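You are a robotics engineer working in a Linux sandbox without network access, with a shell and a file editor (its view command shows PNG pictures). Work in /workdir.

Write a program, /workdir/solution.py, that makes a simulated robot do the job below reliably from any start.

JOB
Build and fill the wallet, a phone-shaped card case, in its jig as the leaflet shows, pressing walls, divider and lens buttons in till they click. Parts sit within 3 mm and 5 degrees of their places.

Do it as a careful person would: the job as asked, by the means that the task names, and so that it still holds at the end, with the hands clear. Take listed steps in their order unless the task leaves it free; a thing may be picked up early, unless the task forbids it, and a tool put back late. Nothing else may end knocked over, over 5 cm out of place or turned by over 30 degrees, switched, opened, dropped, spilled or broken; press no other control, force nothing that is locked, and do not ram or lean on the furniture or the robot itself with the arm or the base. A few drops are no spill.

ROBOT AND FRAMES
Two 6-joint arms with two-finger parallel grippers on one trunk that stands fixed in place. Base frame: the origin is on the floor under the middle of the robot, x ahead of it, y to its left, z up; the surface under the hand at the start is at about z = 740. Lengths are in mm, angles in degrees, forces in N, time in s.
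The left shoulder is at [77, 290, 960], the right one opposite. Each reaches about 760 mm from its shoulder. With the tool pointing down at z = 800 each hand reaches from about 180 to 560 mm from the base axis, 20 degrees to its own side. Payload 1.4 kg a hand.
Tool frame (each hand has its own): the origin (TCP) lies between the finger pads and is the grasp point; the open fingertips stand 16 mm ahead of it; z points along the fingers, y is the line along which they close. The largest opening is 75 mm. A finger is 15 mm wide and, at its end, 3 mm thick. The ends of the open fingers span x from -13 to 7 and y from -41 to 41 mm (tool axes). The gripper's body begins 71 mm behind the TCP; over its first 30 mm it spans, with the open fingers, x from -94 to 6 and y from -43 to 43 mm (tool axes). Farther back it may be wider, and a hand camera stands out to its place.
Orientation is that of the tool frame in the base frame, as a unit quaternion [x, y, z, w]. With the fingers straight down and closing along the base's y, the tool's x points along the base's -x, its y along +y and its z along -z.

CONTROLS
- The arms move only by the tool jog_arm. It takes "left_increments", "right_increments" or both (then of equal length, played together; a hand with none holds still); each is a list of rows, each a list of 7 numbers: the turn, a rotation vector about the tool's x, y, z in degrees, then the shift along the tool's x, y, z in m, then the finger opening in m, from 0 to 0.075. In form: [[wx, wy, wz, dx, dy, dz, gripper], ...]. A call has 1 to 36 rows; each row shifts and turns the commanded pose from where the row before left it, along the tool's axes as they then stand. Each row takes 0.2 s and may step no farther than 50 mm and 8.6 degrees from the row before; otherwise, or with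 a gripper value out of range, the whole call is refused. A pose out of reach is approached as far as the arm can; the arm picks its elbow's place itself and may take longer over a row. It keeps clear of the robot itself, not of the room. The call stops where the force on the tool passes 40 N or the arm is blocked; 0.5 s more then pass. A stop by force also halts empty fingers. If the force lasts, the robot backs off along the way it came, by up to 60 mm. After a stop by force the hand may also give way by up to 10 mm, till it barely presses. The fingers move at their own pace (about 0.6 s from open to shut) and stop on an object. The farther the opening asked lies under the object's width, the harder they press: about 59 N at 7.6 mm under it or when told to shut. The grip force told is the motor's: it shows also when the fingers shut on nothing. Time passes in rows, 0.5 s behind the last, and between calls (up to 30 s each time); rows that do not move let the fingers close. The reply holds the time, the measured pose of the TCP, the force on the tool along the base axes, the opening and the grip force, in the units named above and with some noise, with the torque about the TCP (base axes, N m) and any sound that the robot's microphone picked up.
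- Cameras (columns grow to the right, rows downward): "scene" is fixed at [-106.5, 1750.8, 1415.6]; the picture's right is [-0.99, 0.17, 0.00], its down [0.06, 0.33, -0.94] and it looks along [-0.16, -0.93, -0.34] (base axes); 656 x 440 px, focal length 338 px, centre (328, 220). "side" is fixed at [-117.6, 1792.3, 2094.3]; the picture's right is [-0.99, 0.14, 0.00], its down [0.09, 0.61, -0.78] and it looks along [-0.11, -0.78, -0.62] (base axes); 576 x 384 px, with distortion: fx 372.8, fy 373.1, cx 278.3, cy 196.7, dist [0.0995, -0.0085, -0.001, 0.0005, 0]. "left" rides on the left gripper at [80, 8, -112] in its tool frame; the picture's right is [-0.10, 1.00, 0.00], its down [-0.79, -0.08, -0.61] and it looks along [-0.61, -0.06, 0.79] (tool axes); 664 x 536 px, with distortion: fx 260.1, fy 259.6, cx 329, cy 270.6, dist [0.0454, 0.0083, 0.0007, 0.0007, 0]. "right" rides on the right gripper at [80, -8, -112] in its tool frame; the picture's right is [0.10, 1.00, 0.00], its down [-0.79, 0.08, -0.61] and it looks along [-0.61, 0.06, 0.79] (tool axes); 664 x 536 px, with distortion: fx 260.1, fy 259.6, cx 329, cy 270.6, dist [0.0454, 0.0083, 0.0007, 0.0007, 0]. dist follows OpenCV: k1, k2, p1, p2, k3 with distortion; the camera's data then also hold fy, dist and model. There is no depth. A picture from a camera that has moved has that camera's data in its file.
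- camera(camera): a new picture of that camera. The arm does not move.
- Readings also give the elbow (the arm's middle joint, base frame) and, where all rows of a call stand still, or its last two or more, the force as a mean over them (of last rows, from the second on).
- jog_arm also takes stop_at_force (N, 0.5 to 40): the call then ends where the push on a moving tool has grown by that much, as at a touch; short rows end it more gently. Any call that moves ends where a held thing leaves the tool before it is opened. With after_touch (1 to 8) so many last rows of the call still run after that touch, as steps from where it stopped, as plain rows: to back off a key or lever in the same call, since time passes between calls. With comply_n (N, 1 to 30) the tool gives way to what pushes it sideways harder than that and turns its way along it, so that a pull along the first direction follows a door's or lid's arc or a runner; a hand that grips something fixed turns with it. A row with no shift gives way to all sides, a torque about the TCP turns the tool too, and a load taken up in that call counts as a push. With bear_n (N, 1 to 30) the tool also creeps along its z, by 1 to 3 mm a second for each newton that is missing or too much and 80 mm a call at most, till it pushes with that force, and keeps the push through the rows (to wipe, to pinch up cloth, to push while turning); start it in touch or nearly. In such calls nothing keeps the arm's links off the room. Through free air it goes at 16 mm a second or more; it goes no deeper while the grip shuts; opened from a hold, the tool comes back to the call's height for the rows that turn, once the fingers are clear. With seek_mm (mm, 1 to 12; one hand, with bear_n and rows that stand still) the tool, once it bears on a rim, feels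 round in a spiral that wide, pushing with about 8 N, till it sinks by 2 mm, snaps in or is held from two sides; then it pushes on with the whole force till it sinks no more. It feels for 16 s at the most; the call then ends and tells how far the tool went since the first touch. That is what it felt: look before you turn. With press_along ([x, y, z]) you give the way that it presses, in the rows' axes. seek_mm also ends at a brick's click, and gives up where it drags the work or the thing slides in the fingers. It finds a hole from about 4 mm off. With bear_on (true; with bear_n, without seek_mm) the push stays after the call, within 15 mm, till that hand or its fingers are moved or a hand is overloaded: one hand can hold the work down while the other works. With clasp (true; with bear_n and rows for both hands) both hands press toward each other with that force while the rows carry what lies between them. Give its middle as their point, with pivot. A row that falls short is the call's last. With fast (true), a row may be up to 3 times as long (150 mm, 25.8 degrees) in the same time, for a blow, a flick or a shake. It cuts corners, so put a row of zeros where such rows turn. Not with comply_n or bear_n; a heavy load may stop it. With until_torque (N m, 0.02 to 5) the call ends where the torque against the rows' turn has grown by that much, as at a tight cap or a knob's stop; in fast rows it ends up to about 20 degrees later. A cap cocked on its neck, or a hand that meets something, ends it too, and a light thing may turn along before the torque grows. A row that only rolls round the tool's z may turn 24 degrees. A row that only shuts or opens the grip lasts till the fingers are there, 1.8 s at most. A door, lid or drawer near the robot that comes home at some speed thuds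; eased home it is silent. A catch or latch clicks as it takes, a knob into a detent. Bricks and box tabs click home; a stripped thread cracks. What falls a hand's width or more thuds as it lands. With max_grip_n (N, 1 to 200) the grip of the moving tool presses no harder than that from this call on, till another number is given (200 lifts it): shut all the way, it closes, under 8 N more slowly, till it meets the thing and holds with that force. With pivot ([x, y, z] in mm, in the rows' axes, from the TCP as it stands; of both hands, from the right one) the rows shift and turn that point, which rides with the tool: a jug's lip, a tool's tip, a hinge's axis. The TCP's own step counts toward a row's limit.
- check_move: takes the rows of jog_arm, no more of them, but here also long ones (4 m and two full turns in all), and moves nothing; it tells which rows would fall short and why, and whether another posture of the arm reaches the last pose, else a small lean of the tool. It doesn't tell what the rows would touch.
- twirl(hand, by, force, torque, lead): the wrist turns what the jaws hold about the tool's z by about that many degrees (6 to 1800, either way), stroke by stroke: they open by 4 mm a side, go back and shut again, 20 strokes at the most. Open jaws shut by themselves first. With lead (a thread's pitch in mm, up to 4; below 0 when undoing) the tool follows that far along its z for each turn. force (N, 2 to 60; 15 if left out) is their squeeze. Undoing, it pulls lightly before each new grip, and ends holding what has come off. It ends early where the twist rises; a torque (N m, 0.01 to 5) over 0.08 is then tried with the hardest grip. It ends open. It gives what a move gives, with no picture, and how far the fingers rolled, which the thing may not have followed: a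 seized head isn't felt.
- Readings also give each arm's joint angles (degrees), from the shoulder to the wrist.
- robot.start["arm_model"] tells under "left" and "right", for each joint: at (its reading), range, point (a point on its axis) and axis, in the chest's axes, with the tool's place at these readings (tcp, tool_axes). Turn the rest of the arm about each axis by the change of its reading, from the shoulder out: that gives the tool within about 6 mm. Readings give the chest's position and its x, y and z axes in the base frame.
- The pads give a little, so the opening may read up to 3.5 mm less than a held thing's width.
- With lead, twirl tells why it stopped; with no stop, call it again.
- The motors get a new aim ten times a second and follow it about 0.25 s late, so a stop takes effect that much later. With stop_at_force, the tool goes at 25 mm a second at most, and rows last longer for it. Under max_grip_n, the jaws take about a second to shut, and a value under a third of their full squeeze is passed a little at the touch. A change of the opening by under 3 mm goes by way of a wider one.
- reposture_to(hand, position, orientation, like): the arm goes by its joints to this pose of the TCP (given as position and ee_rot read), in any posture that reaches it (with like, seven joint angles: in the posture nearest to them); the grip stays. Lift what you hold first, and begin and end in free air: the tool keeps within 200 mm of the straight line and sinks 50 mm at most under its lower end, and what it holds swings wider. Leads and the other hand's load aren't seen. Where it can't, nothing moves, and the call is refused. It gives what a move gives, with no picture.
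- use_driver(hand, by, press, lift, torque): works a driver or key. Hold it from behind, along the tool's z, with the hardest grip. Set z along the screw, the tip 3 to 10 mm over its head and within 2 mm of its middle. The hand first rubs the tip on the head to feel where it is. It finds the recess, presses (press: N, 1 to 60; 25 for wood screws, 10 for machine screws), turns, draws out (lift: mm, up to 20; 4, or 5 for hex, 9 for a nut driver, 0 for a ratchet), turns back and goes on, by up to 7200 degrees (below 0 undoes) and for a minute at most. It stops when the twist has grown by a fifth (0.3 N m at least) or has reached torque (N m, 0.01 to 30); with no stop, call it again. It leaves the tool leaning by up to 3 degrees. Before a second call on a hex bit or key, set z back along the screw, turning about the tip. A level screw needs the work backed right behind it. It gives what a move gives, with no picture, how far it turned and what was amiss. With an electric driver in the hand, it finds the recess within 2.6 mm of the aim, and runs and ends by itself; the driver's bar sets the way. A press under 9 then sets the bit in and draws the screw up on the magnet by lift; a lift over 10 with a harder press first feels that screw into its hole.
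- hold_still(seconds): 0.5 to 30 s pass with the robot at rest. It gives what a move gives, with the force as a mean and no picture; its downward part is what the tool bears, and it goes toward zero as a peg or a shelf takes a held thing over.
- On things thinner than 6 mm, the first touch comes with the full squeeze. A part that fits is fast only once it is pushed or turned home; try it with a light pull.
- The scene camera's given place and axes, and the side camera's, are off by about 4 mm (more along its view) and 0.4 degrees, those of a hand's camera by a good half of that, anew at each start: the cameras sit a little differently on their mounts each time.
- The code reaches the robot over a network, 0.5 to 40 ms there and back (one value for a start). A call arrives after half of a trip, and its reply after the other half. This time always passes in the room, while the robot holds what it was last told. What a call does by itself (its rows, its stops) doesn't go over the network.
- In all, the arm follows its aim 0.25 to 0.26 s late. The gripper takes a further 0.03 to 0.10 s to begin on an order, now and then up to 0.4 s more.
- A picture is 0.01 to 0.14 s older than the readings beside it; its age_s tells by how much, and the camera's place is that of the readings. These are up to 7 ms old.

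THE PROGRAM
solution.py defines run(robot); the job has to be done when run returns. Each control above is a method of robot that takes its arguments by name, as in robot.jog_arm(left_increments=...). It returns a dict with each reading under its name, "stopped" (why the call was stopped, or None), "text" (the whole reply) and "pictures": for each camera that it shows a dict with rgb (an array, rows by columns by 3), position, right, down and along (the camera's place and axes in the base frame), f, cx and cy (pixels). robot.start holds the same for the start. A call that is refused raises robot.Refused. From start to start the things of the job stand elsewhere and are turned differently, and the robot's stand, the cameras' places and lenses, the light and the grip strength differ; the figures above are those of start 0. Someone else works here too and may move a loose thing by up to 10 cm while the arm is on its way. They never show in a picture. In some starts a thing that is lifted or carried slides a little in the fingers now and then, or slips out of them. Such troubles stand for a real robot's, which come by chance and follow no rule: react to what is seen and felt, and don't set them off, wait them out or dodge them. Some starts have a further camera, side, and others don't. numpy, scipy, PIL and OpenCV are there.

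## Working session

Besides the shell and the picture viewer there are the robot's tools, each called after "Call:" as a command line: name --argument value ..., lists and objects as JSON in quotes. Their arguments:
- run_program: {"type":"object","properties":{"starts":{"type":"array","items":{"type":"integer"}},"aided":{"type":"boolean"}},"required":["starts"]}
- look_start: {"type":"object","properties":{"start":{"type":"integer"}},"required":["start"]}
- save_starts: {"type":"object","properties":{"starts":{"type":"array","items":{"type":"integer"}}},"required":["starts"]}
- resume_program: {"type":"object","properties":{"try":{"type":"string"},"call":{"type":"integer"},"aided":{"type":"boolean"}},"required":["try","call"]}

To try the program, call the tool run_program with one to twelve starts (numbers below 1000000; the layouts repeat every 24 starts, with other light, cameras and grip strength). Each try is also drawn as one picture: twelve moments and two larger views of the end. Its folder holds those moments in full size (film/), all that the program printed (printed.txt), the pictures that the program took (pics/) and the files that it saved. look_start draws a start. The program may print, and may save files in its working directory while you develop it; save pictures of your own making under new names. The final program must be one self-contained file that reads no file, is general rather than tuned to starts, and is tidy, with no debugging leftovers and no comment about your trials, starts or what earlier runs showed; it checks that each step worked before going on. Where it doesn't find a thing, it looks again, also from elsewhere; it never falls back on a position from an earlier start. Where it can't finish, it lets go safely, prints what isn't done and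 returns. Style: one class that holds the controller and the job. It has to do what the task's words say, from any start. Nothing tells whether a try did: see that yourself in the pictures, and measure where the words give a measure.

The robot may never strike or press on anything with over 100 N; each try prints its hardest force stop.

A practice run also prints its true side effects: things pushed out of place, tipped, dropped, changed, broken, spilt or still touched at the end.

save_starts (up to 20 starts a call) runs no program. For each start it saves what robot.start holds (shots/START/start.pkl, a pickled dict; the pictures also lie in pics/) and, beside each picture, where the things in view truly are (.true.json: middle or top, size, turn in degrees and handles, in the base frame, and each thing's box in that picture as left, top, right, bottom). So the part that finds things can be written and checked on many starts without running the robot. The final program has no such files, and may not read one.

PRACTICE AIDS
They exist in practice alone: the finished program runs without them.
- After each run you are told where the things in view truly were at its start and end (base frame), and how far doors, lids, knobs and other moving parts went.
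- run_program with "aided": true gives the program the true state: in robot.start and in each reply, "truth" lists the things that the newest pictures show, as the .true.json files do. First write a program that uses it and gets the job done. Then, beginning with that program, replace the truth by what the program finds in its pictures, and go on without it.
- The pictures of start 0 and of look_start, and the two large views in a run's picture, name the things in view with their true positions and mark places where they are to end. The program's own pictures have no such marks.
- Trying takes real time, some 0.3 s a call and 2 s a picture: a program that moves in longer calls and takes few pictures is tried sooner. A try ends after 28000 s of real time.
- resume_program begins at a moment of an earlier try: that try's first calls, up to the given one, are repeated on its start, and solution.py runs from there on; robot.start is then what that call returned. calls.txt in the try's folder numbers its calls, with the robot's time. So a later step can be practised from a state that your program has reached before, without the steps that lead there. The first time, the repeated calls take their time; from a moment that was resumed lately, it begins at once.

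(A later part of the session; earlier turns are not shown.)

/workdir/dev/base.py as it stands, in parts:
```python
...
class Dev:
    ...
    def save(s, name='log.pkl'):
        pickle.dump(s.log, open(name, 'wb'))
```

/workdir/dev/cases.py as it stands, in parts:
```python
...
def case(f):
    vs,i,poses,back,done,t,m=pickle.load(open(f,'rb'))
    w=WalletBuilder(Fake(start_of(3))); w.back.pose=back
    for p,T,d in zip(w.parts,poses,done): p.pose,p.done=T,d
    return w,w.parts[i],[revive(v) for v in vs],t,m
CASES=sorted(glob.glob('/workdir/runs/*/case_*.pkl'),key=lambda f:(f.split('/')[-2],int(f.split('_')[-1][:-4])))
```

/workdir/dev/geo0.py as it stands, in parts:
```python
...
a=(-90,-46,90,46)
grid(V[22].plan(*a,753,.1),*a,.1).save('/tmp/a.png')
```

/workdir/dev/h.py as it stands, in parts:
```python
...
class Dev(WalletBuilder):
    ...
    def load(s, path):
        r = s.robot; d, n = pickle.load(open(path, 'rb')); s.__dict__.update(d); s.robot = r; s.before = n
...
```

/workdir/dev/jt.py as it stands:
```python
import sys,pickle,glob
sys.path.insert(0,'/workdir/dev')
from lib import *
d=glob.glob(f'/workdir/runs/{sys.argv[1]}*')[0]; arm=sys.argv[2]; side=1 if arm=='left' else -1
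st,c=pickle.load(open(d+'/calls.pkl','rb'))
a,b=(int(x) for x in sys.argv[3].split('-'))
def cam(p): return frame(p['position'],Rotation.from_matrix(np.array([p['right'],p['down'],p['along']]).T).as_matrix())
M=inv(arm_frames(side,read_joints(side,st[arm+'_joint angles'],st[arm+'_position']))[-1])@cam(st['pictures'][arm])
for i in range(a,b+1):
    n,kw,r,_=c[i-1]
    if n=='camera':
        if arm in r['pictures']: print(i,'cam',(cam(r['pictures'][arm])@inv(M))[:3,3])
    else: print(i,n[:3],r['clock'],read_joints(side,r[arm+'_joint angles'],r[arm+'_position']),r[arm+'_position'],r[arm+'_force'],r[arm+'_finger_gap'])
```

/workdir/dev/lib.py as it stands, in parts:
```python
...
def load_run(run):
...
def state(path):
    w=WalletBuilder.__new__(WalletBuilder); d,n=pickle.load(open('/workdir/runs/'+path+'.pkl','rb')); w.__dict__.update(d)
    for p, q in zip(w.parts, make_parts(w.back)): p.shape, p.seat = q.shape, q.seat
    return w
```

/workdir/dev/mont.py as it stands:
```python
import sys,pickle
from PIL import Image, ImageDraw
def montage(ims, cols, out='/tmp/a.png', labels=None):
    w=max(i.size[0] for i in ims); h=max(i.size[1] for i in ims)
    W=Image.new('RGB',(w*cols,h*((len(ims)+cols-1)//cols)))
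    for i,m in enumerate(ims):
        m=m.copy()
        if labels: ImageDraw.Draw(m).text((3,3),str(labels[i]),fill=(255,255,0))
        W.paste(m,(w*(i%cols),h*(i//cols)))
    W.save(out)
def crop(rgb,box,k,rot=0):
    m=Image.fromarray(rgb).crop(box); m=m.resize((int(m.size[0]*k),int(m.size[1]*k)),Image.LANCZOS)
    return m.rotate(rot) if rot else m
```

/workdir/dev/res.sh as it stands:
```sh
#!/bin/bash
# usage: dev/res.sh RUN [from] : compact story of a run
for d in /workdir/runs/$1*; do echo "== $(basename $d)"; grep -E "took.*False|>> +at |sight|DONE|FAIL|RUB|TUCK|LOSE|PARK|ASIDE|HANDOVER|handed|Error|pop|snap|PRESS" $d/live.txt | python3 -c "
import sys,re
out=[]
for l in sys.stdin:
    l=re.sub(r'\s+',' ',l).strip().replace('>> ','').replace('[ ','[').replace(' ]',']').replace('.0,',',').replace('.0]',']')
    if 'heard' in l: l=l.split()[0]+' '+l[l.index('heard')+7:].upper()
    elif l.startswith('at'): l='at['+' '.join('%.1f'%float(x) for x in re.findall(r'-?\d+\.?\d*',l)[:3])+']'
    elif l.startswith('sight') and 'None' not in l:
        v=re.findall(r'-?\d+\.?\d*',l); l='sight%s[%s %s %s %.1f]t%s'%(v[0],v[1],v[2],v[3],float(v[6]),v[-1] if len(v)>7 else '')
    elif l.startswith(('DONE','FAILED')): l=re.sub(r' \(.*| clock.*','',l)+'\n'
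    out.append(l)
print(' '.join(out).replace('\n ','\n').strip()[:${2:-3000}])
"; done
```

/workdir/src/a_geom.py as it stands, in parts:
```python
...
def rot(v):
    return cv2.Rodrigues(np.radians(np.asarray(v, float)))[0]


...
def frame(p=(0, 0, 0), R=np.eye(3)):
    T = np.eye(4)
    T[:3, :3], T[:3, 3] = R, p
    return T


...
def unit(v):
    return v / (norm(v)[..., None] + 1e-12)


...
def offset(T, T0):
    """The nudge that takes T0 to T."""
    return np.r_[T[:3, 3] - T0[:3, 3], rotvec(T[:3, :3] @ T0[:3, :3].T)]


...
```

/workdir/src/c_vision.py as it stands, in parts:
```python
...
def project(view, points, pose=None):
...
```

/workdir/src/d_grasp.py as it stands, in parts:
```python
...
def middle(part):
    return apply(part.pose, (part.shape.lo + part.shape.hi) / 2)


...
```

```bash
cd /workdir && dev/res.sh 030 4500
```

```text
== 030_start1
PARK 36 near long wall at[1.0 -0.6 -1.3] at[0.8 -1.2 -0.1] at[0.1 0.2 -1.4] sight106[0.35 0.02 0.27 -0.2]t0 DONE 106 insert
sight157[0.14 0.4 0.15 -0.2]t0 DONE 157 red sim
sight226[0.29 0.38 0.24 0.1]t0 DONE 226 green sim
sight277[-0.22 0.58 -0.04 2.3]t9 TUCK 277 1 sight291[0.25 -0.48 -0.09 -0.4]t0 DONE 291 eject pin
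341 SNAP DONE 344 divider
HANDOVER 363 handed 383 right 395 SNAP DONE 398 far long wall
at[0.2 0.7 0.2] at[3.7 -1.3 3.5] 439 POP 442 SNAP at[7.3 -1.4 10.6] at[1.7 0.5 -0.0] at[2.8 -0.1 0.7] 472 POP at[0.4 0.0 -0.7] 478 SNAP DONE 481 near long wall
PRESS 481 near long wall PRESS 490 far long wall PRESS 497 divider 508 SNAP PARK 514 grey end wall 575 SNAP DONE 578 grey end wall
PARK 583 white end wall took 594 False gap 17.0 PARK 598 white end wall 651 SNAP DONE 654 white end wall
sight697[-1.25 -0.38 -0.13 0.1]t0 DONE 697 yellow card
took 715 False gap 51.8 sight786[-1.24 0.04 0.24 -0.5]t0 DONE 786 purple card
took 817 False gap 44.0 took 848 False gap 44.0 took 879 False gap 44.0 took 910 False gap 43.7 took 941 False gap 44.8 LOSE 943 cover took 943 False gap 39.7 took 982 False gap 44.6 took 1017 False gap 44.3 LOSE 1021 cover if len(s.calls) > s.limit: raise RuntimeError('CAP') RuntimeError: CAP
== 030_start5
at[0.2 -0.9 -1.0] at[0.1 -0.3 -1.6] sight78[0.07 -0.16 0.34 -0.1]t0 DONE 78 insert
sight113[-0.62 -0.33 0.04 -0.1]t0 DONE 113 red sim
sight147[1.12 0.2 0.33 2.7]t4 TUCK 147 0 sight166[-0.39 0.58 0.14 0.5]t0 TUCK 166 1 sight181[-0.31 0.65 0.38 -0.1]t0 DONE 181 green sim
sight209[-0.78 0.48 0.25 -3.3]t5 TUCK 209 1 sight224[-0.44 0.35 0.07 1.6]t9 DONE 224 eject pin
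257 SNAP DONE 260 divider
293 SNAP DONE 296 far long wall
PARK 300 white end wall LOSE 328 near long wall took 328 False gap 17.3 LOSE 338 near long wall took 338 False gap 17.3 at[4.4 1.3 3.9] 381 POP at[5.8 1.9 3.6] at[1.0 -0.1 1.4] at[1.8 1.1 1.2] at[1.8 -0.2 -0.2] 424 SNAP DONE 427 near long wall
PRESS 427 near long wall PRESS 435 far long wall PRESS 442 divider 447 SNAP at[-0.1 -3.0 -0.4] at[-0.9 -1.3 -0.5] 500 SNAP DONE 503 grey end wall
527 SNAP 529 POP DONE 530 white end wall
PRESS 530 white end wall 535 SNAP sight568[0.37 0.19 0.04 -0.3]t0 DONE 568 yellow card
sight607[-1.13 0.08 0.08 -0.4]t0 DONE 607 purple card
took 638 False gap 43.7 at[-0.2 2.3 2.1] at[-0.3 0.6 1.9] sight684[-0.36 -0.12 0.02 -0.4]t0 DONE 684 cover
at[0.2 -0.9 -3.5] 735 SNAP, POP DONE 738 far lens
PRESS 738 white end wall 743 SNAP 773 SNAP, POP DONE 776 near lens
PRESS 776 white end wall 782 SNAP
```

View /workdir/runs/030_start5/film.png

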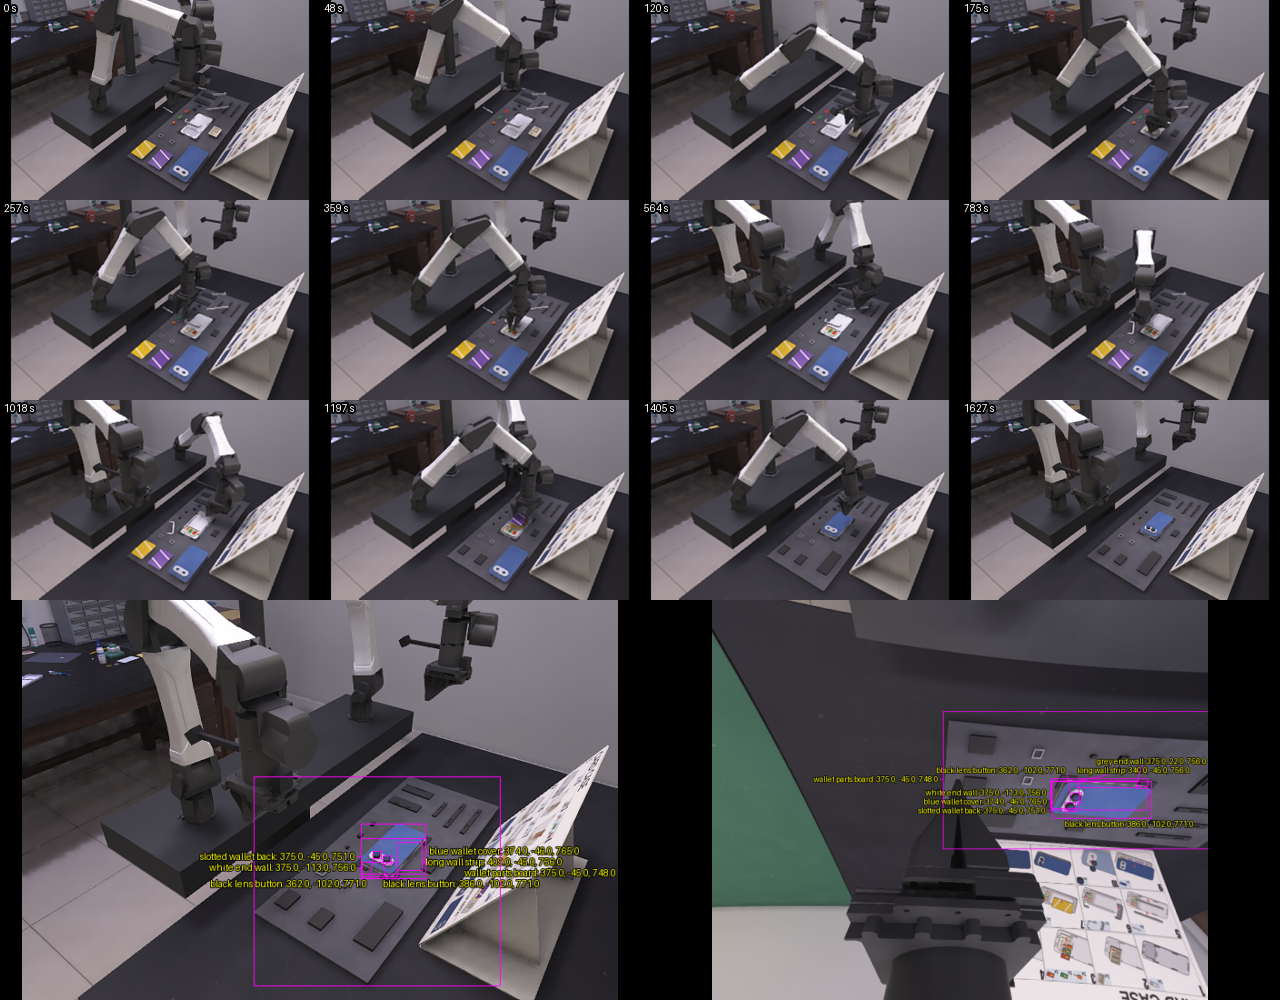

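```bash
cd /workdir && cat dev/seg.sh; dev/seg.sh 030_start1 786 822 150 | head -60; dev/seg.sh 030_start5 607 640 150 | tail -12
```

```text
#!/bin/bash
# usage: dev/seg.sh RUN FROM TO [width]
d=$(ls -d /workdir/runs/$1* | head -1)
awk -v a=$2 -v b=$3 '$1 ~ /^[0-9]+$/ {n=$1} n>=a && n<=b' $d/live.txt | sed 's/  */ /g; s/\[ /[/g; s/ \]/]/g; s/\.0,/,/g; s/ trust / /; s/ innov / /; s/max_grip_n/g/' | cut -c1-${4:-120}
786 look r 0.69 [-0.96 0.13 0.27 0.12 0.34 0.05]
 refit back 2 share 0.87 n 46 moved [-0.03 0.46 -0. -0. -0. 0.09]
>> follow 786 back [0.05 0.56 -0.08]
>> sight 786 [-1.24 0.04 0.24 0.35 0.05 -0.51] ([426, -78, 755.0], -91, 0)
>> DONE 786 purple card ([426, -78, 755.0], -91, 0) clock 1611.7
KEEP k11 786
>> TAKE 786 cover right cost 4.1 open 39 35 grip [56. 0. 5.] tilt 8 
787 jog r 14 tip [266.84 71.77 786.75] F [1.8 -0.8 0.2] gap 39.2 0.0 
788 look r 0.92 [-1.24 0.42 1.48 0.18 0.39 -0.08]
 refit cover 1 share 0.72 n 265 moved [-0.28 0.02 0.11 0.37 -0.09 0.41]
789 jog r 6 tip [264.24 71.29 773.78] F [-2.4 -0.3 0.5] gap 39.2 0.1 
790 look r 0.75 [-0.84 0.31 0.16 0.02 0.1 0.11]
791 jog r 9 tip [262.1 72.49 769.62] F [-3. 0.4 1.2] gap 39.2 0.0 
792 jog r 9 tip [261.58 71.83 770.25] F [-0.1 0.2 -0.7] gap 39.2 0.0 
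793 jog r 9 tip [261.03 71.62 769.28] F [-2.2 1.1 -0.5] gap 39.2 0.0 
794 jog r 9 tip [259.76 72.32 767.22] F [3.9 -0.8 -1.6] gap 39.2 0.0 
795 jog r 9 tip [259.36 71.32 765.41] F [5.4 -0.8 0.9] gap 39.2 0.1 
796 jog r 9 tip [259.16 70.82 767.08] F [-2.3 -0.2 -0.9] gap 39.2 0.1 
797 jog r 9 tip [257.79 70.52 765.95] F [-1.2 -0.8 0.6] gap 39.2 0.0 
798 jog r 9 tip [256.91 70.06 765.93] F [-2.3 0.3 0.3] gap 39.2 0.0 
799 jog r 9 tip [257.81 70.84 767.02] F [0.6 0.8 0.5] gap 39.2 0.1 
800 jog r 9 tip [259.23 72.25 766.14] F [2.6 -0.4 -0.4] gap 39.2 0.0 
801 jog r 9 tip [257.4 71.29 765.86] F [0.3 0.4 0.6] gap 39.2 0.0 
802 jog r 9 tip [257.5 71.62 765.05] F [1.6 -0.2 1.3] gap 39.2 0.2 
803 jog r 9 tip [257.8 71.6 765.04] F [2.4 0.2 1.7] gap 39.2 0.1 
804 jog r 9 tip [258.29 70.95 764.94] F [-1.2 -0.8 1.4] gap 39.2 0.0 
805 jog r 9 tip [257.21 71.53 764.63] F [0. -1.1 1.4] gap 39.2 0.0 
806 jog r 9 tip [257.92 71.81 765.15] F [1.6 -0.4 0.4] gap 39.2 0.3 
807 jog r 9 tip [257.62 73.62 764.71] F [-2.6 0. 1.9] gap 39.2 0.1 
808 jog r 9 tip [258.34 73.97 764.89] F [3.5 -0.4 2.4] gap 39.2 0.1 
809 jog r 9 tip [258.03 74.21 764.85] F [-0.3 0. 1.6] gap 39.2 0.4 
810 jog r 9 tip [258. 74.19 764.93] F [2.5 0.3 1.6] gap 39.2 0.1 
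811 jog r 9 tip [257.64 74.04 764.76] F [1.2 0.1 2.] gap 39.2 0.0 
812 jog r 9 tip [257.69 74.57 765.01] F [1.2 0.6 0.5] gap 39.2 0.0 
813 jog r 9 tip [258.11 74.49 764.9] F [2. -1. 1.8] gap 39.2 0.1 
814 jog r 9 tip [257.2 74.18 765.01] F [-3.3 0.3 0.6] gap 39.2 0.0 
815 look r 0.68 [-0.18 -1.2 -0.67 -0.22 0.32 -1.61]
 converge False 25 5.03
816 jog r 1 tip [257.25 72.98 764.34] F [-2.4 -0.5 1.2] gap 44.0 0.0 
817 jog r 7 tip [255.84 65.59 782.3] F [0.3 -1.1 -0.9] gap 44.0 0.0 
>> took 817 False gap 44.0 
>> TAKE 817 cover right cost 4.1 open 39 35 grip [56. 0. 5.] tilt 8 
818 jog r 8 tip [258.7 72.88 779.01] F [0.4 -0.2 0.7] gap 39.2 0.0 
819 look r 0.98 [0.67 1.12 0.23 -0.01 0.04 1.47]
 refit cover 1 share 0.78 n 267 moved [0.67 0.37 0.02 0. 0.01 0.56]
820 jog r 4 tip [258.74 71.26 764.08] F [-2.2 1.5 1.4] gap 39.2 0.1 
821 look r 0.77 [-0.37 -0.28 0.24 0.01 -0.05 0.04]
822 jog r 9 tip [258.97 76.16 764.77] F [0.4 0. 1.] gap 39.2 0.0 
633 jog r 9 tip [259.35 77.38 764.48] F [1.5 0.4 1.7] gap 38.7 0.0 
634 jog r 9 tip [259.61 77.89 764.27] F [2.1 -1.2 0.5] gap 38.9 0.1 
635 jog r 9 tip [258.61 77.58 764.49] F [-3.9 0.7 1.1] gap 38.9 0.0 
636 look r 0.68 [-1.34 -1.92 -0.09 -0.06 0.36 -4.22]
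 converge False 25 2.79
637 jog r 1 tip [257.73 77.31 764.3] F [-0.9 0. 0.7] gap 43.7 0.0 
638 jog r 7 tip [257.13 75.7 786.83] F [-0.2 -0.3 -2.1] gap 43.7 0.0 
>> took 638 False gap 43.7 
>> TAKE 638 cover right cost 3.2 open 39 35 grip [56. 0. 5.] tilt 8 
639 jog r 7 tip [259.78 78.59 782.35] F [0.4 0.3 0.9] gap 39.1 0.0 
640 look r 0.81 [1.75 3.97 -0.01 -0.79 -0.57 3.77]
 refit cover 1 share 0.74 n 258 moved [2.18 -0.21 -0.07 -0.31 -0.3 4.04]
```

```bash
cd /workdir && cat src/d_arm.py | sed -n 1,137p; cat dev/lib.py | head -60; python3 - <<'E'
import sys; sys.path.insert(0,'dev')
exec(open('dev/lib.py').read())
for r in ('030_start1','030_start5'):
  for k in range(14):
    try: w=state(f'{r}/k{k}')
    except Exception as e: continue
    print(r[-1],k,w.arms[0].lag.round(2),w.arms[1].lag.round(2))
E
```

```text
# ---------------------------------------------------------------- an arm

DOWN, TIP = turn(y=180), shift(2, 0, 12.5)
PAD, FINGER_END = 7.2, 16.5                          # half a fingertip's width, and its end along the tool's z
JOINT_RANGE = np.array([(-100, 100), (-88, 118), (-88, 85), (-178, -2), (-88, 88), (-118, 118)], float)
FRICTION = np.array([.2, .75, .3, .15, .25, .22])    # how far a joint trails its aim, in degrees
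SCATTER = np.array([.07, .13, .15, .14, .09, .1])    # how surely it stops, in degrees
SPRING = np.radians([80, 80, 80, 10, 10, 10])        # N m for each degree that it is held back

# What may be wrong with an arm's readings, as standard deviations: for each joint its zero, its sag, its
# backlash and what changes from place to place; and where the shoulder sits.
ARM_DOUBT = np.r_[[1.6] * 6, .5, 1, 1, 1, .7, .4, [.1] * 6, [.25] * 6, [2] * 3]
PLAY = slice(18, 24)


def arm_frames(side, q):
    """The shoulder, the elbow, the wrist's two joints and the tool (base frame); side is 1 on the left, else -1."""
    shoulder = frame((60, 300 * side, 960), rot((0, 0, q[0]))) @ frame((20, 0, 0), rot((0, q[1], 0)))
    elbow = shoulder @ frame((0, 0, 264), rot((0, q[2], 0)))
    pitch = elbow @ frame((245, 0, 60), rot((0, q[3], 0)))
    wrist = pitch @ frame((0, 0, -74), rot((q[4], 0, 0)) @ rot((0, 0, q[5])))
    return shoulder, elbow, pitch, wrist, wrist @ frame((-44, 0, -166.3), DOWN[:3, :3])


def arm_jacobian(side, q, point):
    """How a point of the tool's frame shifts and the tool turns for a degree of each joint (base frame)."""
    shoulder, elbow, pitch, wrist, tool = arm_frames(side, q)
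    axes = np.array([(0, 0, 1), shoulder[:3, 1], elbow[:3, 1], pitch[:3, 1], pitch[:3, 0], wrist[:3, 2]])
    pivots = np.array([(60, 300 * side, 960), shoulder[:3, 3], elbow[:3, 3], pitch[:3, 3], wrist[:3, 3], wrist[:3, 3]])
    return np.c_[np.radians(np.cross(axes, apply(tool, point) - pivots)), axes].T


def read_joints(side, angles, position):
    """The joint readings in this file's signs, refined by the finer reading of the tool's place."""
    q = (np.delete(np.array(angles, float), 2) - (0, 0, 90, 90, 90, 0)) * (-side, 1, 1, 1, side, side)
    J = arm_jacobian(side, q, (0, 0, 0))[:3]
    return q + J.T @ np.linalg.solve(J @ J.T + 3 * np.eye(3), position - arm_frames(side, q)[-1][:3, 3])


def arm_joints(side, T):
    """The joint angles for a tool pose in the base frame; beyond reach the elbow's angle leaves its range."""
    x, y, z = apply(T, (-44, 0, -166.3)) - (60, 300 * side, 960)
    yaw = np.degrees(np.arctan2(y, x))
    M = rot((0, 0, -yaw)) @ T[:3, :3] @ DOWN[:3, :3]
    pitch = np.arctan2(M[0, 2], M[2, 2])
    out, up, forearm = np.hypot(x, y) - 20 + 74 * np.sin(pitch), z + 74 * np.cos(pitch), np.hypot(245, 60)
    reach = (out * out + up * up - 264 ** 2 - forearm ** 2) / (2 * 264 * forearm)
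    bend = np.arccos(np.clip(reach, -1, 1))
    shoulder = np.arctan2(out, up) - np.arctan2(forearm * np.sin(bend), 264 + forearm * np.cos(bend))
    elbow = bend - np.arctan2(245, 60) - 10 * max(reach - 1, 0)
    return np.r_[yaw, np.degrees((shoulder, elbow, pitch - shoulder - elbow, -np.arcsin(np.clip(M[1, 2], -1, 1)),
                                  np.arctan2(M[1, 0], M[1, 1])))]


def joint_room(q):
    """Degrees to the nearest joint limit; the straight elbow counts as one."""
    return min((q - JOINT_RANGE[:, 0]).min(), (JOINT_RANGE[:, 1] - q).min(), (q[2] + 76) / 4)


def joint_error(errors, q, pull):
    """How far the joints truly are from their readings q; pull is the way that each was last drawn."""
    upper, fore, hand, across = np.sin(np.radians((q[1], q[1] + q[2] + 76, -q[1:4].sum(), q[4])))
    load = (q[0] / 60, upper + .7 * fore + .25 * hand - 1.2, fore + .35 * hand - .8, hand, across, q[5] / 90)
    return errors[:6] + errors[6:12] * load + errors[12:18] * pull + errors[PLAY]


# A finger as two hulls in the tool's frame, y counted outward from its pad.
FINGER = (((7, 0, 15), (7, 2.3, 15), (-2, 0, 15), (-12, 0, 5), (6, 7.5, -6), (6, 1, -6), (-20, 0, -4)),
          ((6, 7.5, -6), (5, 27, -40), (5, 28, -50), (5, 27, -62), (5, 4, -62), (-46, 0, -43), (-20, 0, -4), (6, 1, -6)))


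def finger_edges(gap):
    """Points on the outline of both fingertips, the way that each edge runs, and which finger it is on."""
    points = [(7 - s, 2.45 + 4.85 * s, 14.8 - 22 * s) for s in np.linspace(.1, .85, 14)] + [(7, y, 14.8) for y in (.6, 1, 1.3)]
    along = [(-1, 4.85, -22)] * 14 + [(0, 1, 0)] * 3
    side = np.repeat((1, -1), len(points))
    mirror = np.c_[np.ones(len(side)), side, np.ones(len(side))]
    return (np.tile(points, (2, 1)) + (0, gap / 2, 0)) * mirror, unit(np.tile(along, (2, 1)) * mirror) * side[:, None], side


def fit_mount(mount, shots):
    """Corrects a camera's place on its hand from (view, gap) pairs of the fingers before something bright."""
    tip, d = np.array((7., 0, 16)), np.zeros(7)
    belief = np.diag(np.array((3, 3, 3, .3, .3, .3, .4)) ** -2.)
    for reach in (8, 6, 4, 2.5, 1.5, 1.2, 1.2):
        weight, pull, fits = belief.copy(), -belief @ d, []
        for view, gap in shots:
            points, along, side = finger_edges(gap + 2 * d[6])
            points = (points - tip) @ rot(d[3:6]).T + tip + d[:3]
            step = np.full((len(side), 3), 80.)
            miss, strength, moves = match_edges(Record(**{**vars(view), 'pose': mount}), points, along, step, reach)
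            J = np.c_[moves, np.radians(np.cross(points - tip, moves)), moves[:, 1] * side]
            w = 2 * np.clip(strength / 25, 0, 1) ** 2 * np.clip(1 - (miss / reach / 1.5) ** 2, 0, 1) ** 2
            weight, pull = weight + J.T @ (J * w[:, None]), pull + J.T @ (w * miss)
            fits += list((strength > 15) & (np.abs(miss) < .5))
        d += np.linalg.solve(weight, pull)
    return inv(frame(tip + d[:3], rot(d[3:6])) @ frame(-tip)) @ mount, np.mean(fits)


def finger_points():
    heights = np.array((FINGER_END, 14.5, 12, 9, 6, 2, -3, -10, -20, -32, -45, -60))
    backs = np.interp(heights, (-43, -10, 6, FINGER_END), (-46, -25, -12.5, -PAD))
    outers = np.interp(heights, (-40, -6, FINGER_END), (27, 7.5, 3))
    return np.array([(x, y, z) for z, back, outer in zip(heights, backs, outers)
                     for x in np.linspace(back, PAD, 7) for y in (0, outer)])


FINGER_POINTS = finger_points()
BODY_POINTS = np.array([*itertools.product((-94, -60, -25, 8), (-48, -24, 0, 24, 48), (-70, -100)),
                        *itertools.product((-80, -8), (-35, 35), (-135, -190)),
                        *itertools.product((40, 65, 98), (-30, 0, 30), (-96, -135))], float)


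def hand_points(gap):
    """Points all over a hand, in the tool's frame."""
    finger = FINGER_POINTS + (0, gap / 2, 0)
    return np.vstack([finger, finger * (1, -1, 1), BODY_POINTS])


def arm_spine(side, q):
    """Points along an arm's links (base frame) that have about 45 mm of arm round them."""
    shoulder, elbow, pitch, wrist, tool = arm_frames(side, q)
    return np.vstack([np.linspace(shoulder[:3, 3], elbow[:3, 3], 4), apply(elbow, np.linspace((30, 0, 60), (245, 0, 60), 5)),
                      apply(pitch, [(25, 0, -50)]), apply(tool, [(-44, 0, -166), (-44, 0, -115)])])


def in_trunk(points):
    """Whether any of these points (base frame) lies in the slab that the arms stand on."""
    return ((points[:, 0] < 165) & (points[:, 2] < 856)).any()


def meets_trunk(side, q):
    """Whether the hand meets the robot itself at these joint angles, or its camera can't see past that."""
    points = np.vstack([hand_points(40), np.linspace((80, 0, -112), (40, 0, 20), 12)])
    return in_trunk(apply(arm_frames(side, q)[-1], points)) or q[1] < -30 or -side * q[0] > 80
import glob,pickle,json,time,os
exec(compile("".join(open(f).read() for f in sorted(glob.glob("/workdir/src/*.py"))),"src","exec"))
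exec(open('/workdir/dev/mont.py').read())
np.set_printoptions(suppress=True,linewidth=200,precision=2)
def overlay(view,things,others,k=2,c=None,w=100,gam=.7):
    im=np.array(Image.fromarray(np.clip((view.rgb/255.)**gam*255,0,255).astype(np.uint8)).resize([int(x*k) for x in view.size],Image.LANCZOS))
    for i,t in enumerate(things):
        e=visible_edges(view,t,others)
        for p in (project(view,apply(t.pose,e.points))+.5)*k-.5:
            cv2.circle(im,(int(round(p[0]*8)),int(round(p[1]*8))),5,[(255,0,0),(0,255,0),(0,255,255)][i%3],-1,cv2.LINE_AA,3)
    im=Image.fromarray(im)
    return im if c is None else im.crop([int(k*x) for x in (c[0]-w,c[1]-w*.75,c[0]+w,c[1]+w*.75)])
class Fake:
    def __init__(s,start): s.start=start; s.pic=None
    def camera(s,camera): return s.pic or s.start
def start_of(n): return pickle.load(open(f'/workdir/shots/{n}/start.pkl','rb'))
def truth_of(n):
    T={}
    for f in glob.glob(f'/workdir/shots/{n}/pics/*.true.json'):
        for t in json.load(open(f))['things']: T[t['name'],tuple(t['centre'])]=t
    return list(T.values())
def load_run(run):
    d=glob.glob(f'/workdir/runs/{run}*')[0]
    S,C=pickle.load(open(d+'/calls.pkl','rb'))
    fs=[f for f in sorted(glob.glob(d+'/pics/*.png'),key=lambda f:int(os.path.basename(f).split('_')[0])) if not os.path.basename(f).startswith('000')]
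    class Lazy(dict):
        def __missing__(s,k): return np.array(Image.open(s['file']).convert('RGB'))
    for c in S.get('pictures',{}): S['pictures'][c]=Lazy(S['pictures'][c],file=f'{d}/pics/000_{c}.png')
    cams=[c for c in C if c[0]=='camera']
    for c,f in zip(cams,fs[-len(cams):]):
        h=c[1]['camera']; c[2]['pictures'][h]=Lazy(c[2]['pictures'][h],file=f)
    return d,S,C
class Replay:
    class Refused(Exception): pass
    def __init__(s,run): s.dir,s.start,s.C=load_run(run); s.i=0; s.stop=10**9
    def __getattr__(s,name):
        def call(**kw):
            if s.i>=min(s.stop,len(s.C)): raise StopIteration
            c=s.C[s.i]; s.i+=1
            assert c[0]==name,(s.i,c[0],name)
            return c[2]
        return call
def revive(d):
    v=Record(**d); v.image=cv2.GaussianBlur(v.rgb.astype(np.float32),(0,0),.6); return v
def shown(run,name): return [revive(d) for d in pickle.load(open(glob.glob(f'/workdir/runs/{run}*')[0]+f'/show_{name}.pkl','rb'))]
def unpack(d):
    d=dict(d); d['rgb']=cv2.imdecode(d.pop('png'),1); d['hidden']=cv2.imdecode(d.pop('hid'),0); return revive(d)
SURVEYS=[0,1,2,4,6,7,8,9,11,12,15,23]
def survey_of(n):
    D=pickle.load(open(glob.glob(f'/workdir/runs/*_start{n}/survey.pkl')[-1],'rb'))
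    w=WalletBuilder(Fake(start_of(n))); w.errors[:3]=D['board']
    D['views']=[unpack(v) for v in D['survey']]; D['first']=[unpack(v) for v in D['first']]
    return w,D
def state(path):
    w=WalletBuilder.__new__(WalletBuilder); d,n=pickle.load(open('/workdir/runs/'+path+'.pkl','rb')); w.__dict__.update(d)
    for p, q in zip(w.parts, make_parts(w.back)): p.shape, p.seat = q.shape, q.seat
    return w
1 0 [0. 0. 0. 0. 0. 0.] [0. 0. 0. 0. 0. 0.]
1 1 [0. 0. 0. 0. 0. 0.] [ 0.05 -0.21  0.36 -0.28 -0.06 -0.33]
1 2 [0. 0. 0. 0. 0. 0.] [-0.29 -0.24  0.77 -0.62 -0.02  0.49]
1 3 [0. 0. 0. 0. 0. 0.] [-0.5  -0.71  0.54  0.06  0.18  1.33]
1 4 [0. 0. 0. 0. 0. 0.] [-0.1  -0.71  0.09  0.43  0.21  0.82]
1 5 [0. 0. 0. 0. 0. 0.] [-0.08 -0.39 -0.03  0.02  0.2   1.06]
1 6 [ 0.05 -0.06  0.37 -0.21  0.12 -0.03] [-0.11 -0.16 -0.02  0.23  0.35  1.02]
1 7 [ 0.05 -0.06  0.37 -0.21  0.12 -0.03] [ 0.03  0.2  -0.84  0.43  0.1   1.01]
1 8 [ 0.09  0.06  0.38 -0.49  0.09 -0.14] [ 0.   -0.46  0.46 -0.49  0.13  0.84]
1 9 [ 0.15 -0.06  0.53 -0.63  0.21 -0.04] [-0.19  0.03 -0.47  0.    0.33  1.05]
1 10 [ 0.15 -0.06  0.53 -0.63  0.21 -0.04] [-0.1  -0.72  1.03 -0.99  0.03  1.27]
1 11 [ 0.15 -0.06  0.53 -0.63  0.21 -0.04] [ 0.12 -1.25  1.5  -1.5   0.01  1.5 ]
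5 0 [0. 0. 0. 0. 0. 0.] [0. 0. 0. 0. 0. 0.]
5 1 [0. 0. 0. 0. 0. 0.] [-0.08 -0.21  0.23 -0.07 -0.05  0.01]
5 2 [0. 0. 0. 0. 0. 0.] [-0.15 -0.29  0.38 -0.35  0.03  0.13]
5 3 [0. 0. 0. 0. 0. 0.] [-0.32  0.12 -0.14 -0.21  0.05  0.51]
5 4 [0. 0. 0. 0. 0. 0.] [-0.15  0.02 -0.52  0.25 -0.01  0.51]
5 5 [0. 0. 0. 0. 0. 0.] [-0.04  0.42 -1.31  0.78  0.03  0.48]
5 6 [ 0.15  0.09 -0.6   0.26  0.17 -0.2 ] [-0.04  0.42 -1.31  0.78  0.03  0.48]
5 7 [ 0.32 -1.21  1.37 -0.65  0.09 -0.29] [-0.06  0.08 -0.65  0.25  0.09  0.49]
5 8 [ 0.43 -0.54  0.61 -0.29 -0.03 -0.04] [-0.06  0.08 -0.65  0.25  0.09  0.49]
5 9 [ 0.43 -0.54  0.61 -0.29 -0.03 -0.04] [-0.05  0.09 -0.68  0.36  0.1   0.62]
5 10 [ 0.43 -0.54  0.61 -0.29 -0.03 -0.04] [-0.05  0.01 -0.53  0.35  0.11  0.62]
5 11 [ 0.43 -0.54  0.61 -0.29 -0.03 -0.04] [ 0.1   0.31 -1.28  0.76  0.13  0.57]
5 12 [ 0.43 -0.54  0.61 -0.29 -0.03 -0.04] [ 0.39  0.3  -1.47  0.88  0.13  0.43]
5 13 [ 0.43 -0.54  0.61 -0.29 -0.03 -0.04] [ 0.31  1.06 -1.44  0.54  0.28  0.36]
```

```bash
cd /workdir && cat > /tmp/d.py <<'E'
exec(open('dev/lib.py').read())
import sys
d,S,C=load_run(sys.argv[1]); arm='right'
def pose(r): return frame(r[arm+'_position'],Rotation.from_quat(r[arm+'_ee_rot']).as_matrix())
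T=pose(S); last=None; prev=np.zeros(6)
for i,(name,kw,r,dt) in enumerate(C,1):
    if name=='reposture_to' and kw['hand']==arm: T=frame(kw['position'],Rotation.from_quat(kw['orientation']).as_matrix()); print(i,'reposture')
    if name=='jog_arm' and arm+'_increments' in kw:
        rows=kw[arm+'_increments']
        for row in rows: T=T@frame(np.array(row[3:6])*1000,rot(row[:3]))
        if len(rows)==9:
            e=offset(pose(r),T)
            if last is None or i-last>25: print(i,T[:3,3].round(),e); last=i
E
python3 /tmp/d.py 030_start1 | head -40
```

```text
1 reposture
2 [ 249. -341.  961.] [2.9  0.12 0.1  0.01 0.2  0.1 ]
35 [ 382. -216.  879.] [-0.15 -0.2  -4.38  0.21  0.68 -0.48]
66 [511. -96. 775.] [ 0.88  0.44  0.25 -0.31 -0.23  0.36]
95 [ 427. -150.  777.] [ 1.54 -0.32  0.49  0.07  0.08  0.36]
124 [ 442. -150.  774.] [ 0.84 -0.36 -1.85 -0.34  0.15  0.24]
150 [ 442. -153.  772.] [ 0.08  2.68  0.7   0.08 -0.11 -0.26]
177 [ 423. -153.  772.] [-0.02  2.18  1.83 -0.09  0.02 -0.09]
203 [ 424. -154.  774.] [-0.47  2.27 -0.85 -0.25 -0.03 -0.51]
231 [ 339. -153.  773.] [-1.22  4.49 -3.91 -0.47 -0.06 -0.66]
257 [ 407. -149.  778.] [-0.43  1.03 -3.94 -0.27  0.56 -0.85]
283 [ 408. -144.  781.] [-1.13 -0.64 -5.4  -0.33  0.15 -0.65]
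309 [405.  34. 773.] [ 1.88  1.04 -2.28 -0.25 -0.06 -0.73]
335 [ 429. -129.  782.] [-0.34  1.55 -2.49 -0.04  0.05 -1.06]
374 [381. -31. 831.] [ 0.95  1.24 -1.98 -0.44  0.05 -0.97]
409 [263. -15. 762.] [ 0.75  2.15 -0.23 -0.5  -0.08 -1.05]
440 [396. -94. 781.] [-0.62  0.67 -1.43 -0.27  0.14 -0.9 ]
466 [394. -92. 780.] [-0.57  0.65  0.25 -0.15 -0.01 -1.05]
493 [464. -99. 783.] [-1.69 -0.68 -0.73 -0.05  0.06 -1.15]
548 [349.  22. 771.] [ 1.27  1.57  1.09  0.04 -0.2  -0.98]
629 [276. -11. 764.] [ 0.24  3.68  0.88  0.02  0.05 -0.89]
659 [ 338. -346.  769.] [-5.02  2.2   1.66 -0.38  0.33 -1.22]
685 [430. -85. 781.] [-1.75  0.79 -0.56 -0.63  0.52 -0.98]
711 [ 418. -347.  765.] [-7.94  1.42  1.19 -0.67  0.68 -1.54]
739 [433. -82. 778.] [ 0.37  0.27 -0.6  -0.74  0.56 -1.26]
765 [429. -82. 784.] [-1.91  0.11 -1.92 -0.73  1.01 -2.  ]
791 [ 508. -355.  779.] [-9.84 -2.71  0.46 -0.83  0.73 -1.91]
822 [ 509. -350.  771.] [-6.98 -4.13  4.51 -0.72  0.25 -2.13]
853 [ 510. -353.  772.] [-10.52  -2.31   4.07  -0.45   0.96  -1.71]
884 [ 509. -353.  771.] [-10.11  -0.89   4.26  -0.73   0.34  -1.95]
915 [ 517. -353.  770.] [-11.26  -1.62   5.08  -0.8    1.19  -1.92]
956 [ 517. -351.  771.] [-12.5   -1.98   4.46  -0.56   1.74  -1.88]
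991 [ 533. -357.  766.] [-8.75 -1.46  9.67 -0.52  0.71 -2.02]
1034 [ 538. -352.  767.] [-2.52 -5.57  7.06 -0.8  -0.36 -1.95]
```

```bash
cd /workdir
cat dev/cases.py dev/ed.py; python3 - <<'E'
import glob,pickle,numpy as np
np.set_printoptions(suppress=True,precision=2)
for f in sorted(glob.glob('/workdir/runs/*/case_*.pkl')+glob.glob('/workdir/cases/*')):
    try:
        vs,i,poses,back,done,t,m=pickle.load(open(f,'rb')); print(f[14:],len(vs),i,t and t[2],m if m is None else m[[0,1,5]])
    except Exception as e: print(f,e)
E
```

```text
exec(open('/workdir/dev/lib.py').read())
def case(f):
    vs,i,poses,back,done,t,m=pickle.load(open(f,'rb'))
    w=WalletBuilder(Fake(start_of(3))); w.back.pose=back
    for p,T,d in zip(w.parts,poses,done): p.pose,p.done=T,d
    return w,w.parts[i],[revive(v) for v in vs],t,m
CASES=sorted(glob.glob('/workdir/runs/*/case_*.pkl'),key=lambda f:(f.split('/')[-2],int(f.split('_')[-1][:-4])))
import sys
def sub(f, a, b, n=1):
    p='/workdir/'+f; s=open(p).read()
    assert s.count(a)>=1, ('missing', f, a[:60])
    assert n is None or s.count(a)==n, ('count', s.count(a), f, a[:60])
    open(p,'w').write(s.replace(a,b))
def method(f, name, new):
    """replace a def (function or method) by name"""
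    import re
    p='/workdir/'+f; L=open(p).read().split('\n')
    i=[k for k,l in enumerate(L) if re.match(r'\s*def '+name+r'\(',l)]; assert len(i)==1,(name,i); i=i[0]
    ind=len(L[i])-len(L[i].lstrip()); j=i+1
    while j<len(L) and (not L[j].strip() or len(L[j])-len(L[j].lstrip())>ind): j+=1
    while not L[j-1].strip(): j-=1
    new=new.strip('\n').split('\n') if new.strip() else []
    if not new:
        while j<len(L)-1 and not L[j].strip(): j+=1
    L[i:j]=new; open(p,'w').write('\n'.join(L))
/workdir/cases/021_start3_0066.pkl not enough values to unpack (expected 7, got 4)
/workdir/cases/021_start3_0091.pkl not enough values to unpack (expected 7, got 4)
/workdir/cases/021_start3_0134.pkl not enough values to unpack (expected 7, got 4)
/workdir/cases/021_start3_0170.pkl not enough values to unpack (expected 7, got 4)
/workdir/cases/021_start3_0221.pkl not enough values to unpack (expected 7, got 4)
/workdir/cases/021_start3_0232.pkl not enough values to unpack (expected 7, got 4)
/workdir/cases/021_start3_0243.pkl not enough values to unpack (expected 7, got 4)
/workdir/cases/021_start7_0085.pkl not enough values to unpack (expected 7, got 4)
/workdir/cases/021_start7_0117.pkl not enough values to unpack (expected 7, got 4)
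/workdir/cases/021_start7_0133.pkl not enough values to unpack (expected 7, got 4)
/workdir/cases/021_start7_0149.pkl not enough values to unpack (expected 7, got 4)
/workdir/cases/021_start7_0165.pkl not enough values to unpack (expected 7, got 4)
/workdir/cases/021_start7_0175.pkl not enough values to unpack (expected 7, got 4)
/workdir/cases/021_start7_0196.pkl not enough values to unpack (expected 7, got 4)
/workdir/cases/021_start7_0215.pkl not enough values to unpack (expected 7, got 4)
/workdir/cases/021_start7_0225.pkl not enough values to unpack (expected 7, got 4)
/workdir/cases/021_start7_0235.pkl not enough values to unpack (expected 7, got 4)
/workdir/cases/021_start7_0254.pkl not enough values to unpack (expected 7, got 4)
/workdir/cases/021_start7_0264.pkl not enough values to unpack (expected 7, got 4)
/workdir/cases/021_start7_0274.pkl not enough values to unpack (expected 7, got 4)
029_start5/case_116.pkl 2 1 0 [ 0.44 -0.4   0.3 ]
029_start5/case_153.pkl 2 2 0 [0.61 0.23 2.54]
029_start5/case_198.pkl 2 3 0 [-0.33 -0.09 -0.46]
029_start7/case_165.pkl 2 1 0 [-0.08 -0.42  0.04]
029_start7/case_205.pkl 2 2 3 [-1.08 -0.03  2.7 ]
029_start7/case_222.pkl 2 2 0 [-0.77 -0.53 -0.08]
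029_start7/case_233.pkl 2 2 0 [-0.52 -0.37  0.06]
029_start7/case_258.pkl 2 3 9 [-0.41  0.91 -0.96]
029_start7/case_271.pkl 2 3 0 [-0.23 -0.63  0.95]
030_start1/case_157.pkl 2 1 0 [ 0.14  0.4  -0.24]
030_start1/case_226.pkl 2 2 0 [0.29 0.38 0.05]
030_start1/case_277.pkl 2 3 9 [-0.22  0.58  2.34]
030_start1/case_291.pkl 2 3 0 [ 0.25 -0.48 -0.39]
030_start5/case_113.pkl 2 1 0 [-0.62 -0.33 -0.13]
030_start5/case_147.pkl 2 2 4 [1.12 0.2  2.72]
030_start5/case_166.pkl 2 2 0 [-0.39  0.58  0.49]
030_start5/case_181.pkl 2 2 0 [-0.31  0.65 -0.14]
030_start5/case_209.pkl 2 3 5 [-0.78  0.48 -3.27]
030_start5/case_224.pkl 2 3 9 [-0.44  0.35  1.63]
```

```bash
cd /workdir && cat > /tmp/c.py <<'E'
exec(open('dev/cases.py').read())
rows=[]
for f in CASES:
    w,part,vs,t,m=case(f)
    if part.kind!='pin': continue
    ims=[]
    for v in vs:
        c=project(v,middle(part)+(3,0,0)); k=7; W=24
        M=np.array([[k,0,-(c[0]-W)*k],[0,k,-(c[1]-W*.7)*k]])
        im=cv2.warpAffine(v.rgb,M,(2*W*k,int(1.4*W*k)),flags=cv2.INTER_CUBIC)
        s=unit(v.pose[:3,3]-middle(part))
        cv2.putText(im,'%s t%s %s'%(f.split('/')[-1][5:8],t[2],s.round(1)),(3,14),0,.45,(255,0,0)); ims.append(im)
    rows.append(np.hstack(ims))
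rows+= [np.zeros_like(rows[0])]*(len(rows)%2)
Image.fromarray(np.vstack([np.hstack(rows[i:i+2]) for i in range(0,len(rows),2)])).save('/tmp/a.png')
E
python3 /tmp/c.py
```

```text
(no output)
```

View /tmp/a.png

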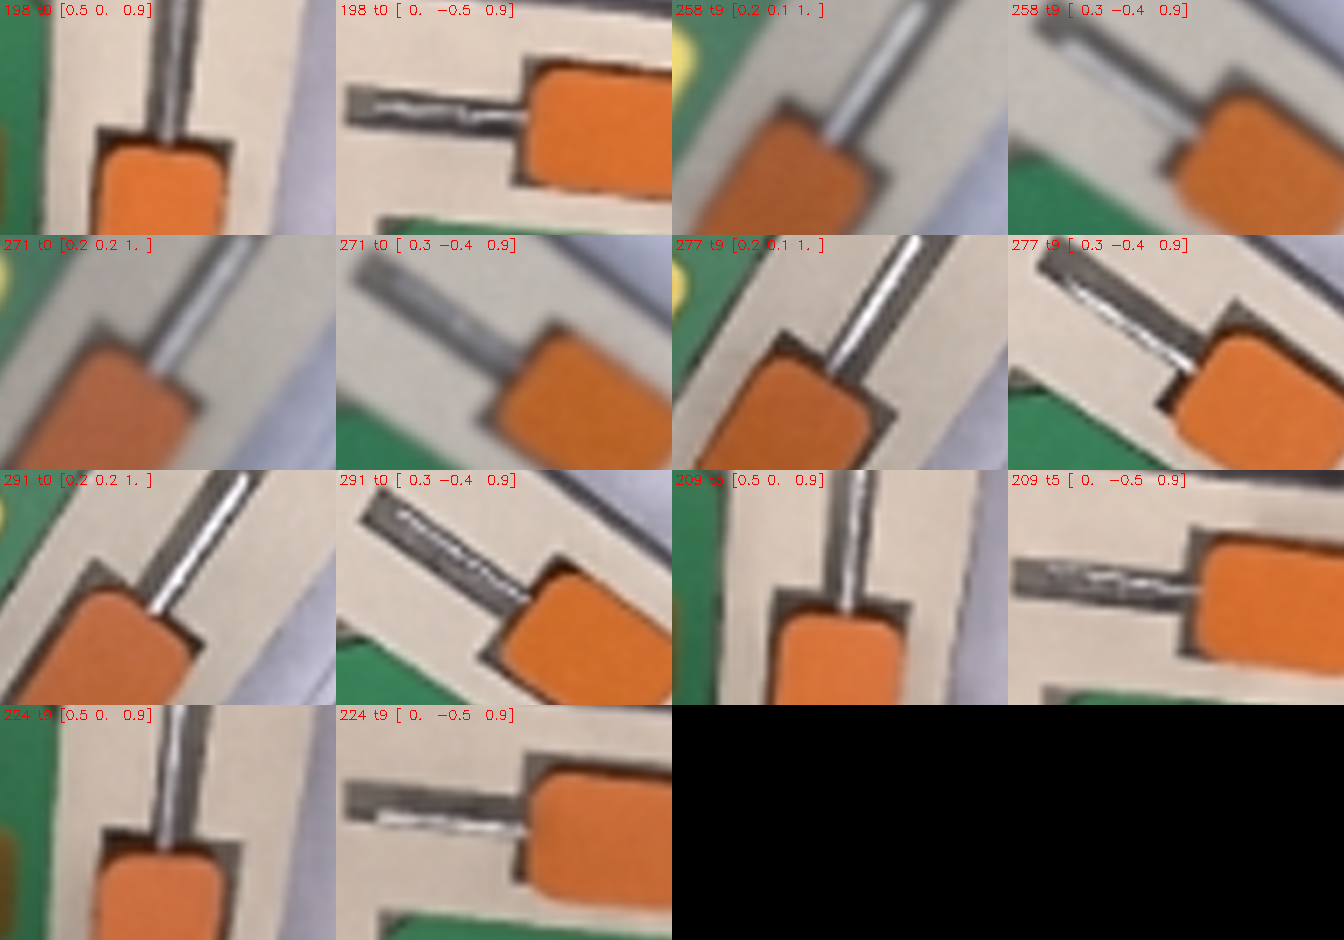

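```bash
cd /workdir && dev/seg.sh 030_start5 362 392 130 | grep -v "refit"; python3 dev/jt.py 030_start5 left 374-382 2>&1 | head -12
```

```text
362 look r 0.77 [-1.89 0.81 0.2 0.06 0.49 0.19]
363 look l 0.71 [-1.6 0.42 -1.58 0.31 0.39 0.19]
364 jog r 15 tip [295.18 -133.71 950.86] F [1.2 -0.1 0.1] gap 10.4 0.0 
>> measure 364 True True False changed [0. 0.19 0. 0.08 0.01 -0.09]
365 look l 0.72 [0.21 0.09 0.28 0.06 -0.05 -0.01]
>> follow 365 back [-0.1 -0.35 0.08]
366 jog l 9 tip [19.04 -32.08 774.37] F [3.3 -4.8 -0.1] gap 3.4 52.1 
367 jog l 9 tip [15.62 -34.32 767.73] F [0.1 0.5 -0.2] gap 3.4 51.6 
368 jog l 9 tip [15.25 -35.2 769.96] F [-3.9 5.1 -0.7] gap 3.4 52.3 
369 look l 0.69 [-1.15 1.2 -0.79 0.09 0.06 0.18]
370 jog l 9 tip [15.81 -34.29 771.23] F [-3.4 4.6 0.] gap 3.4 52.4 
371 look l 0.66 [0.11 -1.18 -0.08 -0.07 0.05 -0.14]
372 jog l 9 tip [18.65 -31.99 774.98] F [-3.3 5.1 0.6] gap 3.4 52.0 
373 jog l 9 tip [17.98 -33.49 770.66] F [4.3 -5.1 -0.8] gap 3.4 51.2 
374 jog l 9 tip [17.99 -32.32 772.39] F [-2.8 2.7 0.2] gap 3.4 51.8 
375 jog l 9 tip [16.94 -34.39 770.72] F [-1. 1.9 0.3] gap 3.4 52.4 
376 look l 0.69 [0.06 -0.01 0.16 0.04 -0. -0.05]
 converge True 11 1.02
377 jog l 7 tip [17.22 -33.5 765.73] F [0.2 -2.5 5.1] gap 3.4 52.3 
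378 jog l 2 tip [17.22 -33.5 765.83] F [1.6 -2.7 5.1] gap 3.4 52.0 
379 jog l 2 tip [16.7 -33.42 765.95] F [-1.4 1.9 5.3] gap 3.4 51.8 
>> land 365 379 Fz 5.3 clicks 2 0 [4.79 1.45 2.85]
380 look l 0.68 [-0.42 -0.1 1.01 0.01 0.02 0.09]
>> at [4.36 1.33 3.87 0.36 -0.97 0.03]
>> follow 380 back [-0.11 -0.14 0.27]
381 jog l 2 tip [16.7 -34.21 771.29] F [2.4 -3.1 -1.2] gap 3.4 52.0 heard: pop
382 look l 0.67 [-0.06 0.21 -1.44 -0.03 0.04 0.04]
 converge True 1 0.99
383 jog l 7 tip [17.25 -32.47 766.04] F [-2.9 3.4 2.7] gap 3.4 51.9 
384 jog l 2 tip [17.19 -33. 766.13] F [-3.5 5.2 0.7] gap 3.4 51.6 
385 jog l 2 tip [17.6 -32.24 766.09] F [-0.8 0.8 1.5] gap 3.4 52.0 
>> land 381 385 Fz 1.5 clicks 2 1 [5.66 2.4 2.89]
386 look l 0.65 [0.14 -0.47 0.75 -0.05 -0.08 0.1]
>> at [5.81 1.9 3.63 0.6 -1.54 0.02]
>> follow 386 back [-0.55 0.15 0.39]
387 jog l 2 tip [20.02 -33.49 780.03] F [1.4 -1.5 -0.7] gap 3.4 51.9 
388 jog l 9 tip [18.81 -33.04 775.79] F [1.5 -1.9 -0.9] gap 3.4 52.6 
389 jog l 9 tip [17.9 -33.03 777.06] F [-2.4 4.3 0.] gap 3.4 52.1 
390 look l 0.64 [0.34 0.6 -0.3 0.03 -0.17 0.12]
391 jog l 9 tip [17.62 -33.67 775.62] F [-0.4 -0.8 0.7] gap 3.4 51.8 
392 look l 0.69 [-0.21 -0.31 -0.24 -0.09 0.02 -0.01]
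 converge True 5 0.29
374 jog 792.7 [-55.51  70.23 -50.51 -13.23   1.79 -31.3 ] [340.7, -59.1, 789.4] [-2.8, 2.7, 0.2] 3.4
375 jog 795.0 [-55.61  70.45 -50.46 -12.98   1.69 -31.2 ] [338.7, -58.1, 787.8] [-1.0, 1.9, 0.3] 3.4
376 cam [339.02 -58.32 787.8 ]
377 jog 797.1 [-55.69  71.3  -50.9  -13.3    2.11 -31.2 ] [339.6, -58.4, 782.6] [0.2, -2.5, 5.1] 3.4
378 jog 798.0 [-55.69  71.29 -50.9  -13.29   2.11 -31.2 ] [339.6, -58.4, 782.7] [1.6, -2.7, 5.1] 3.4
379 jog 799.0 [-55.65  71.34 -50.99 -13.12   2.11 -31.31] [339.7, -57.9, 782.8] [-1.4, 1.9, 5.3] 3.4
380 cam [340.06 -58.12 782.78]
381 jog 800.1 [-55.64  70.69 -50.77 -12.86   1.82 -31.3 ] [339.0, -58.2, 787.2] [2.4, -3.1, -1.2] 3.4
382 cam [339.06 -58.57 786.95]
```

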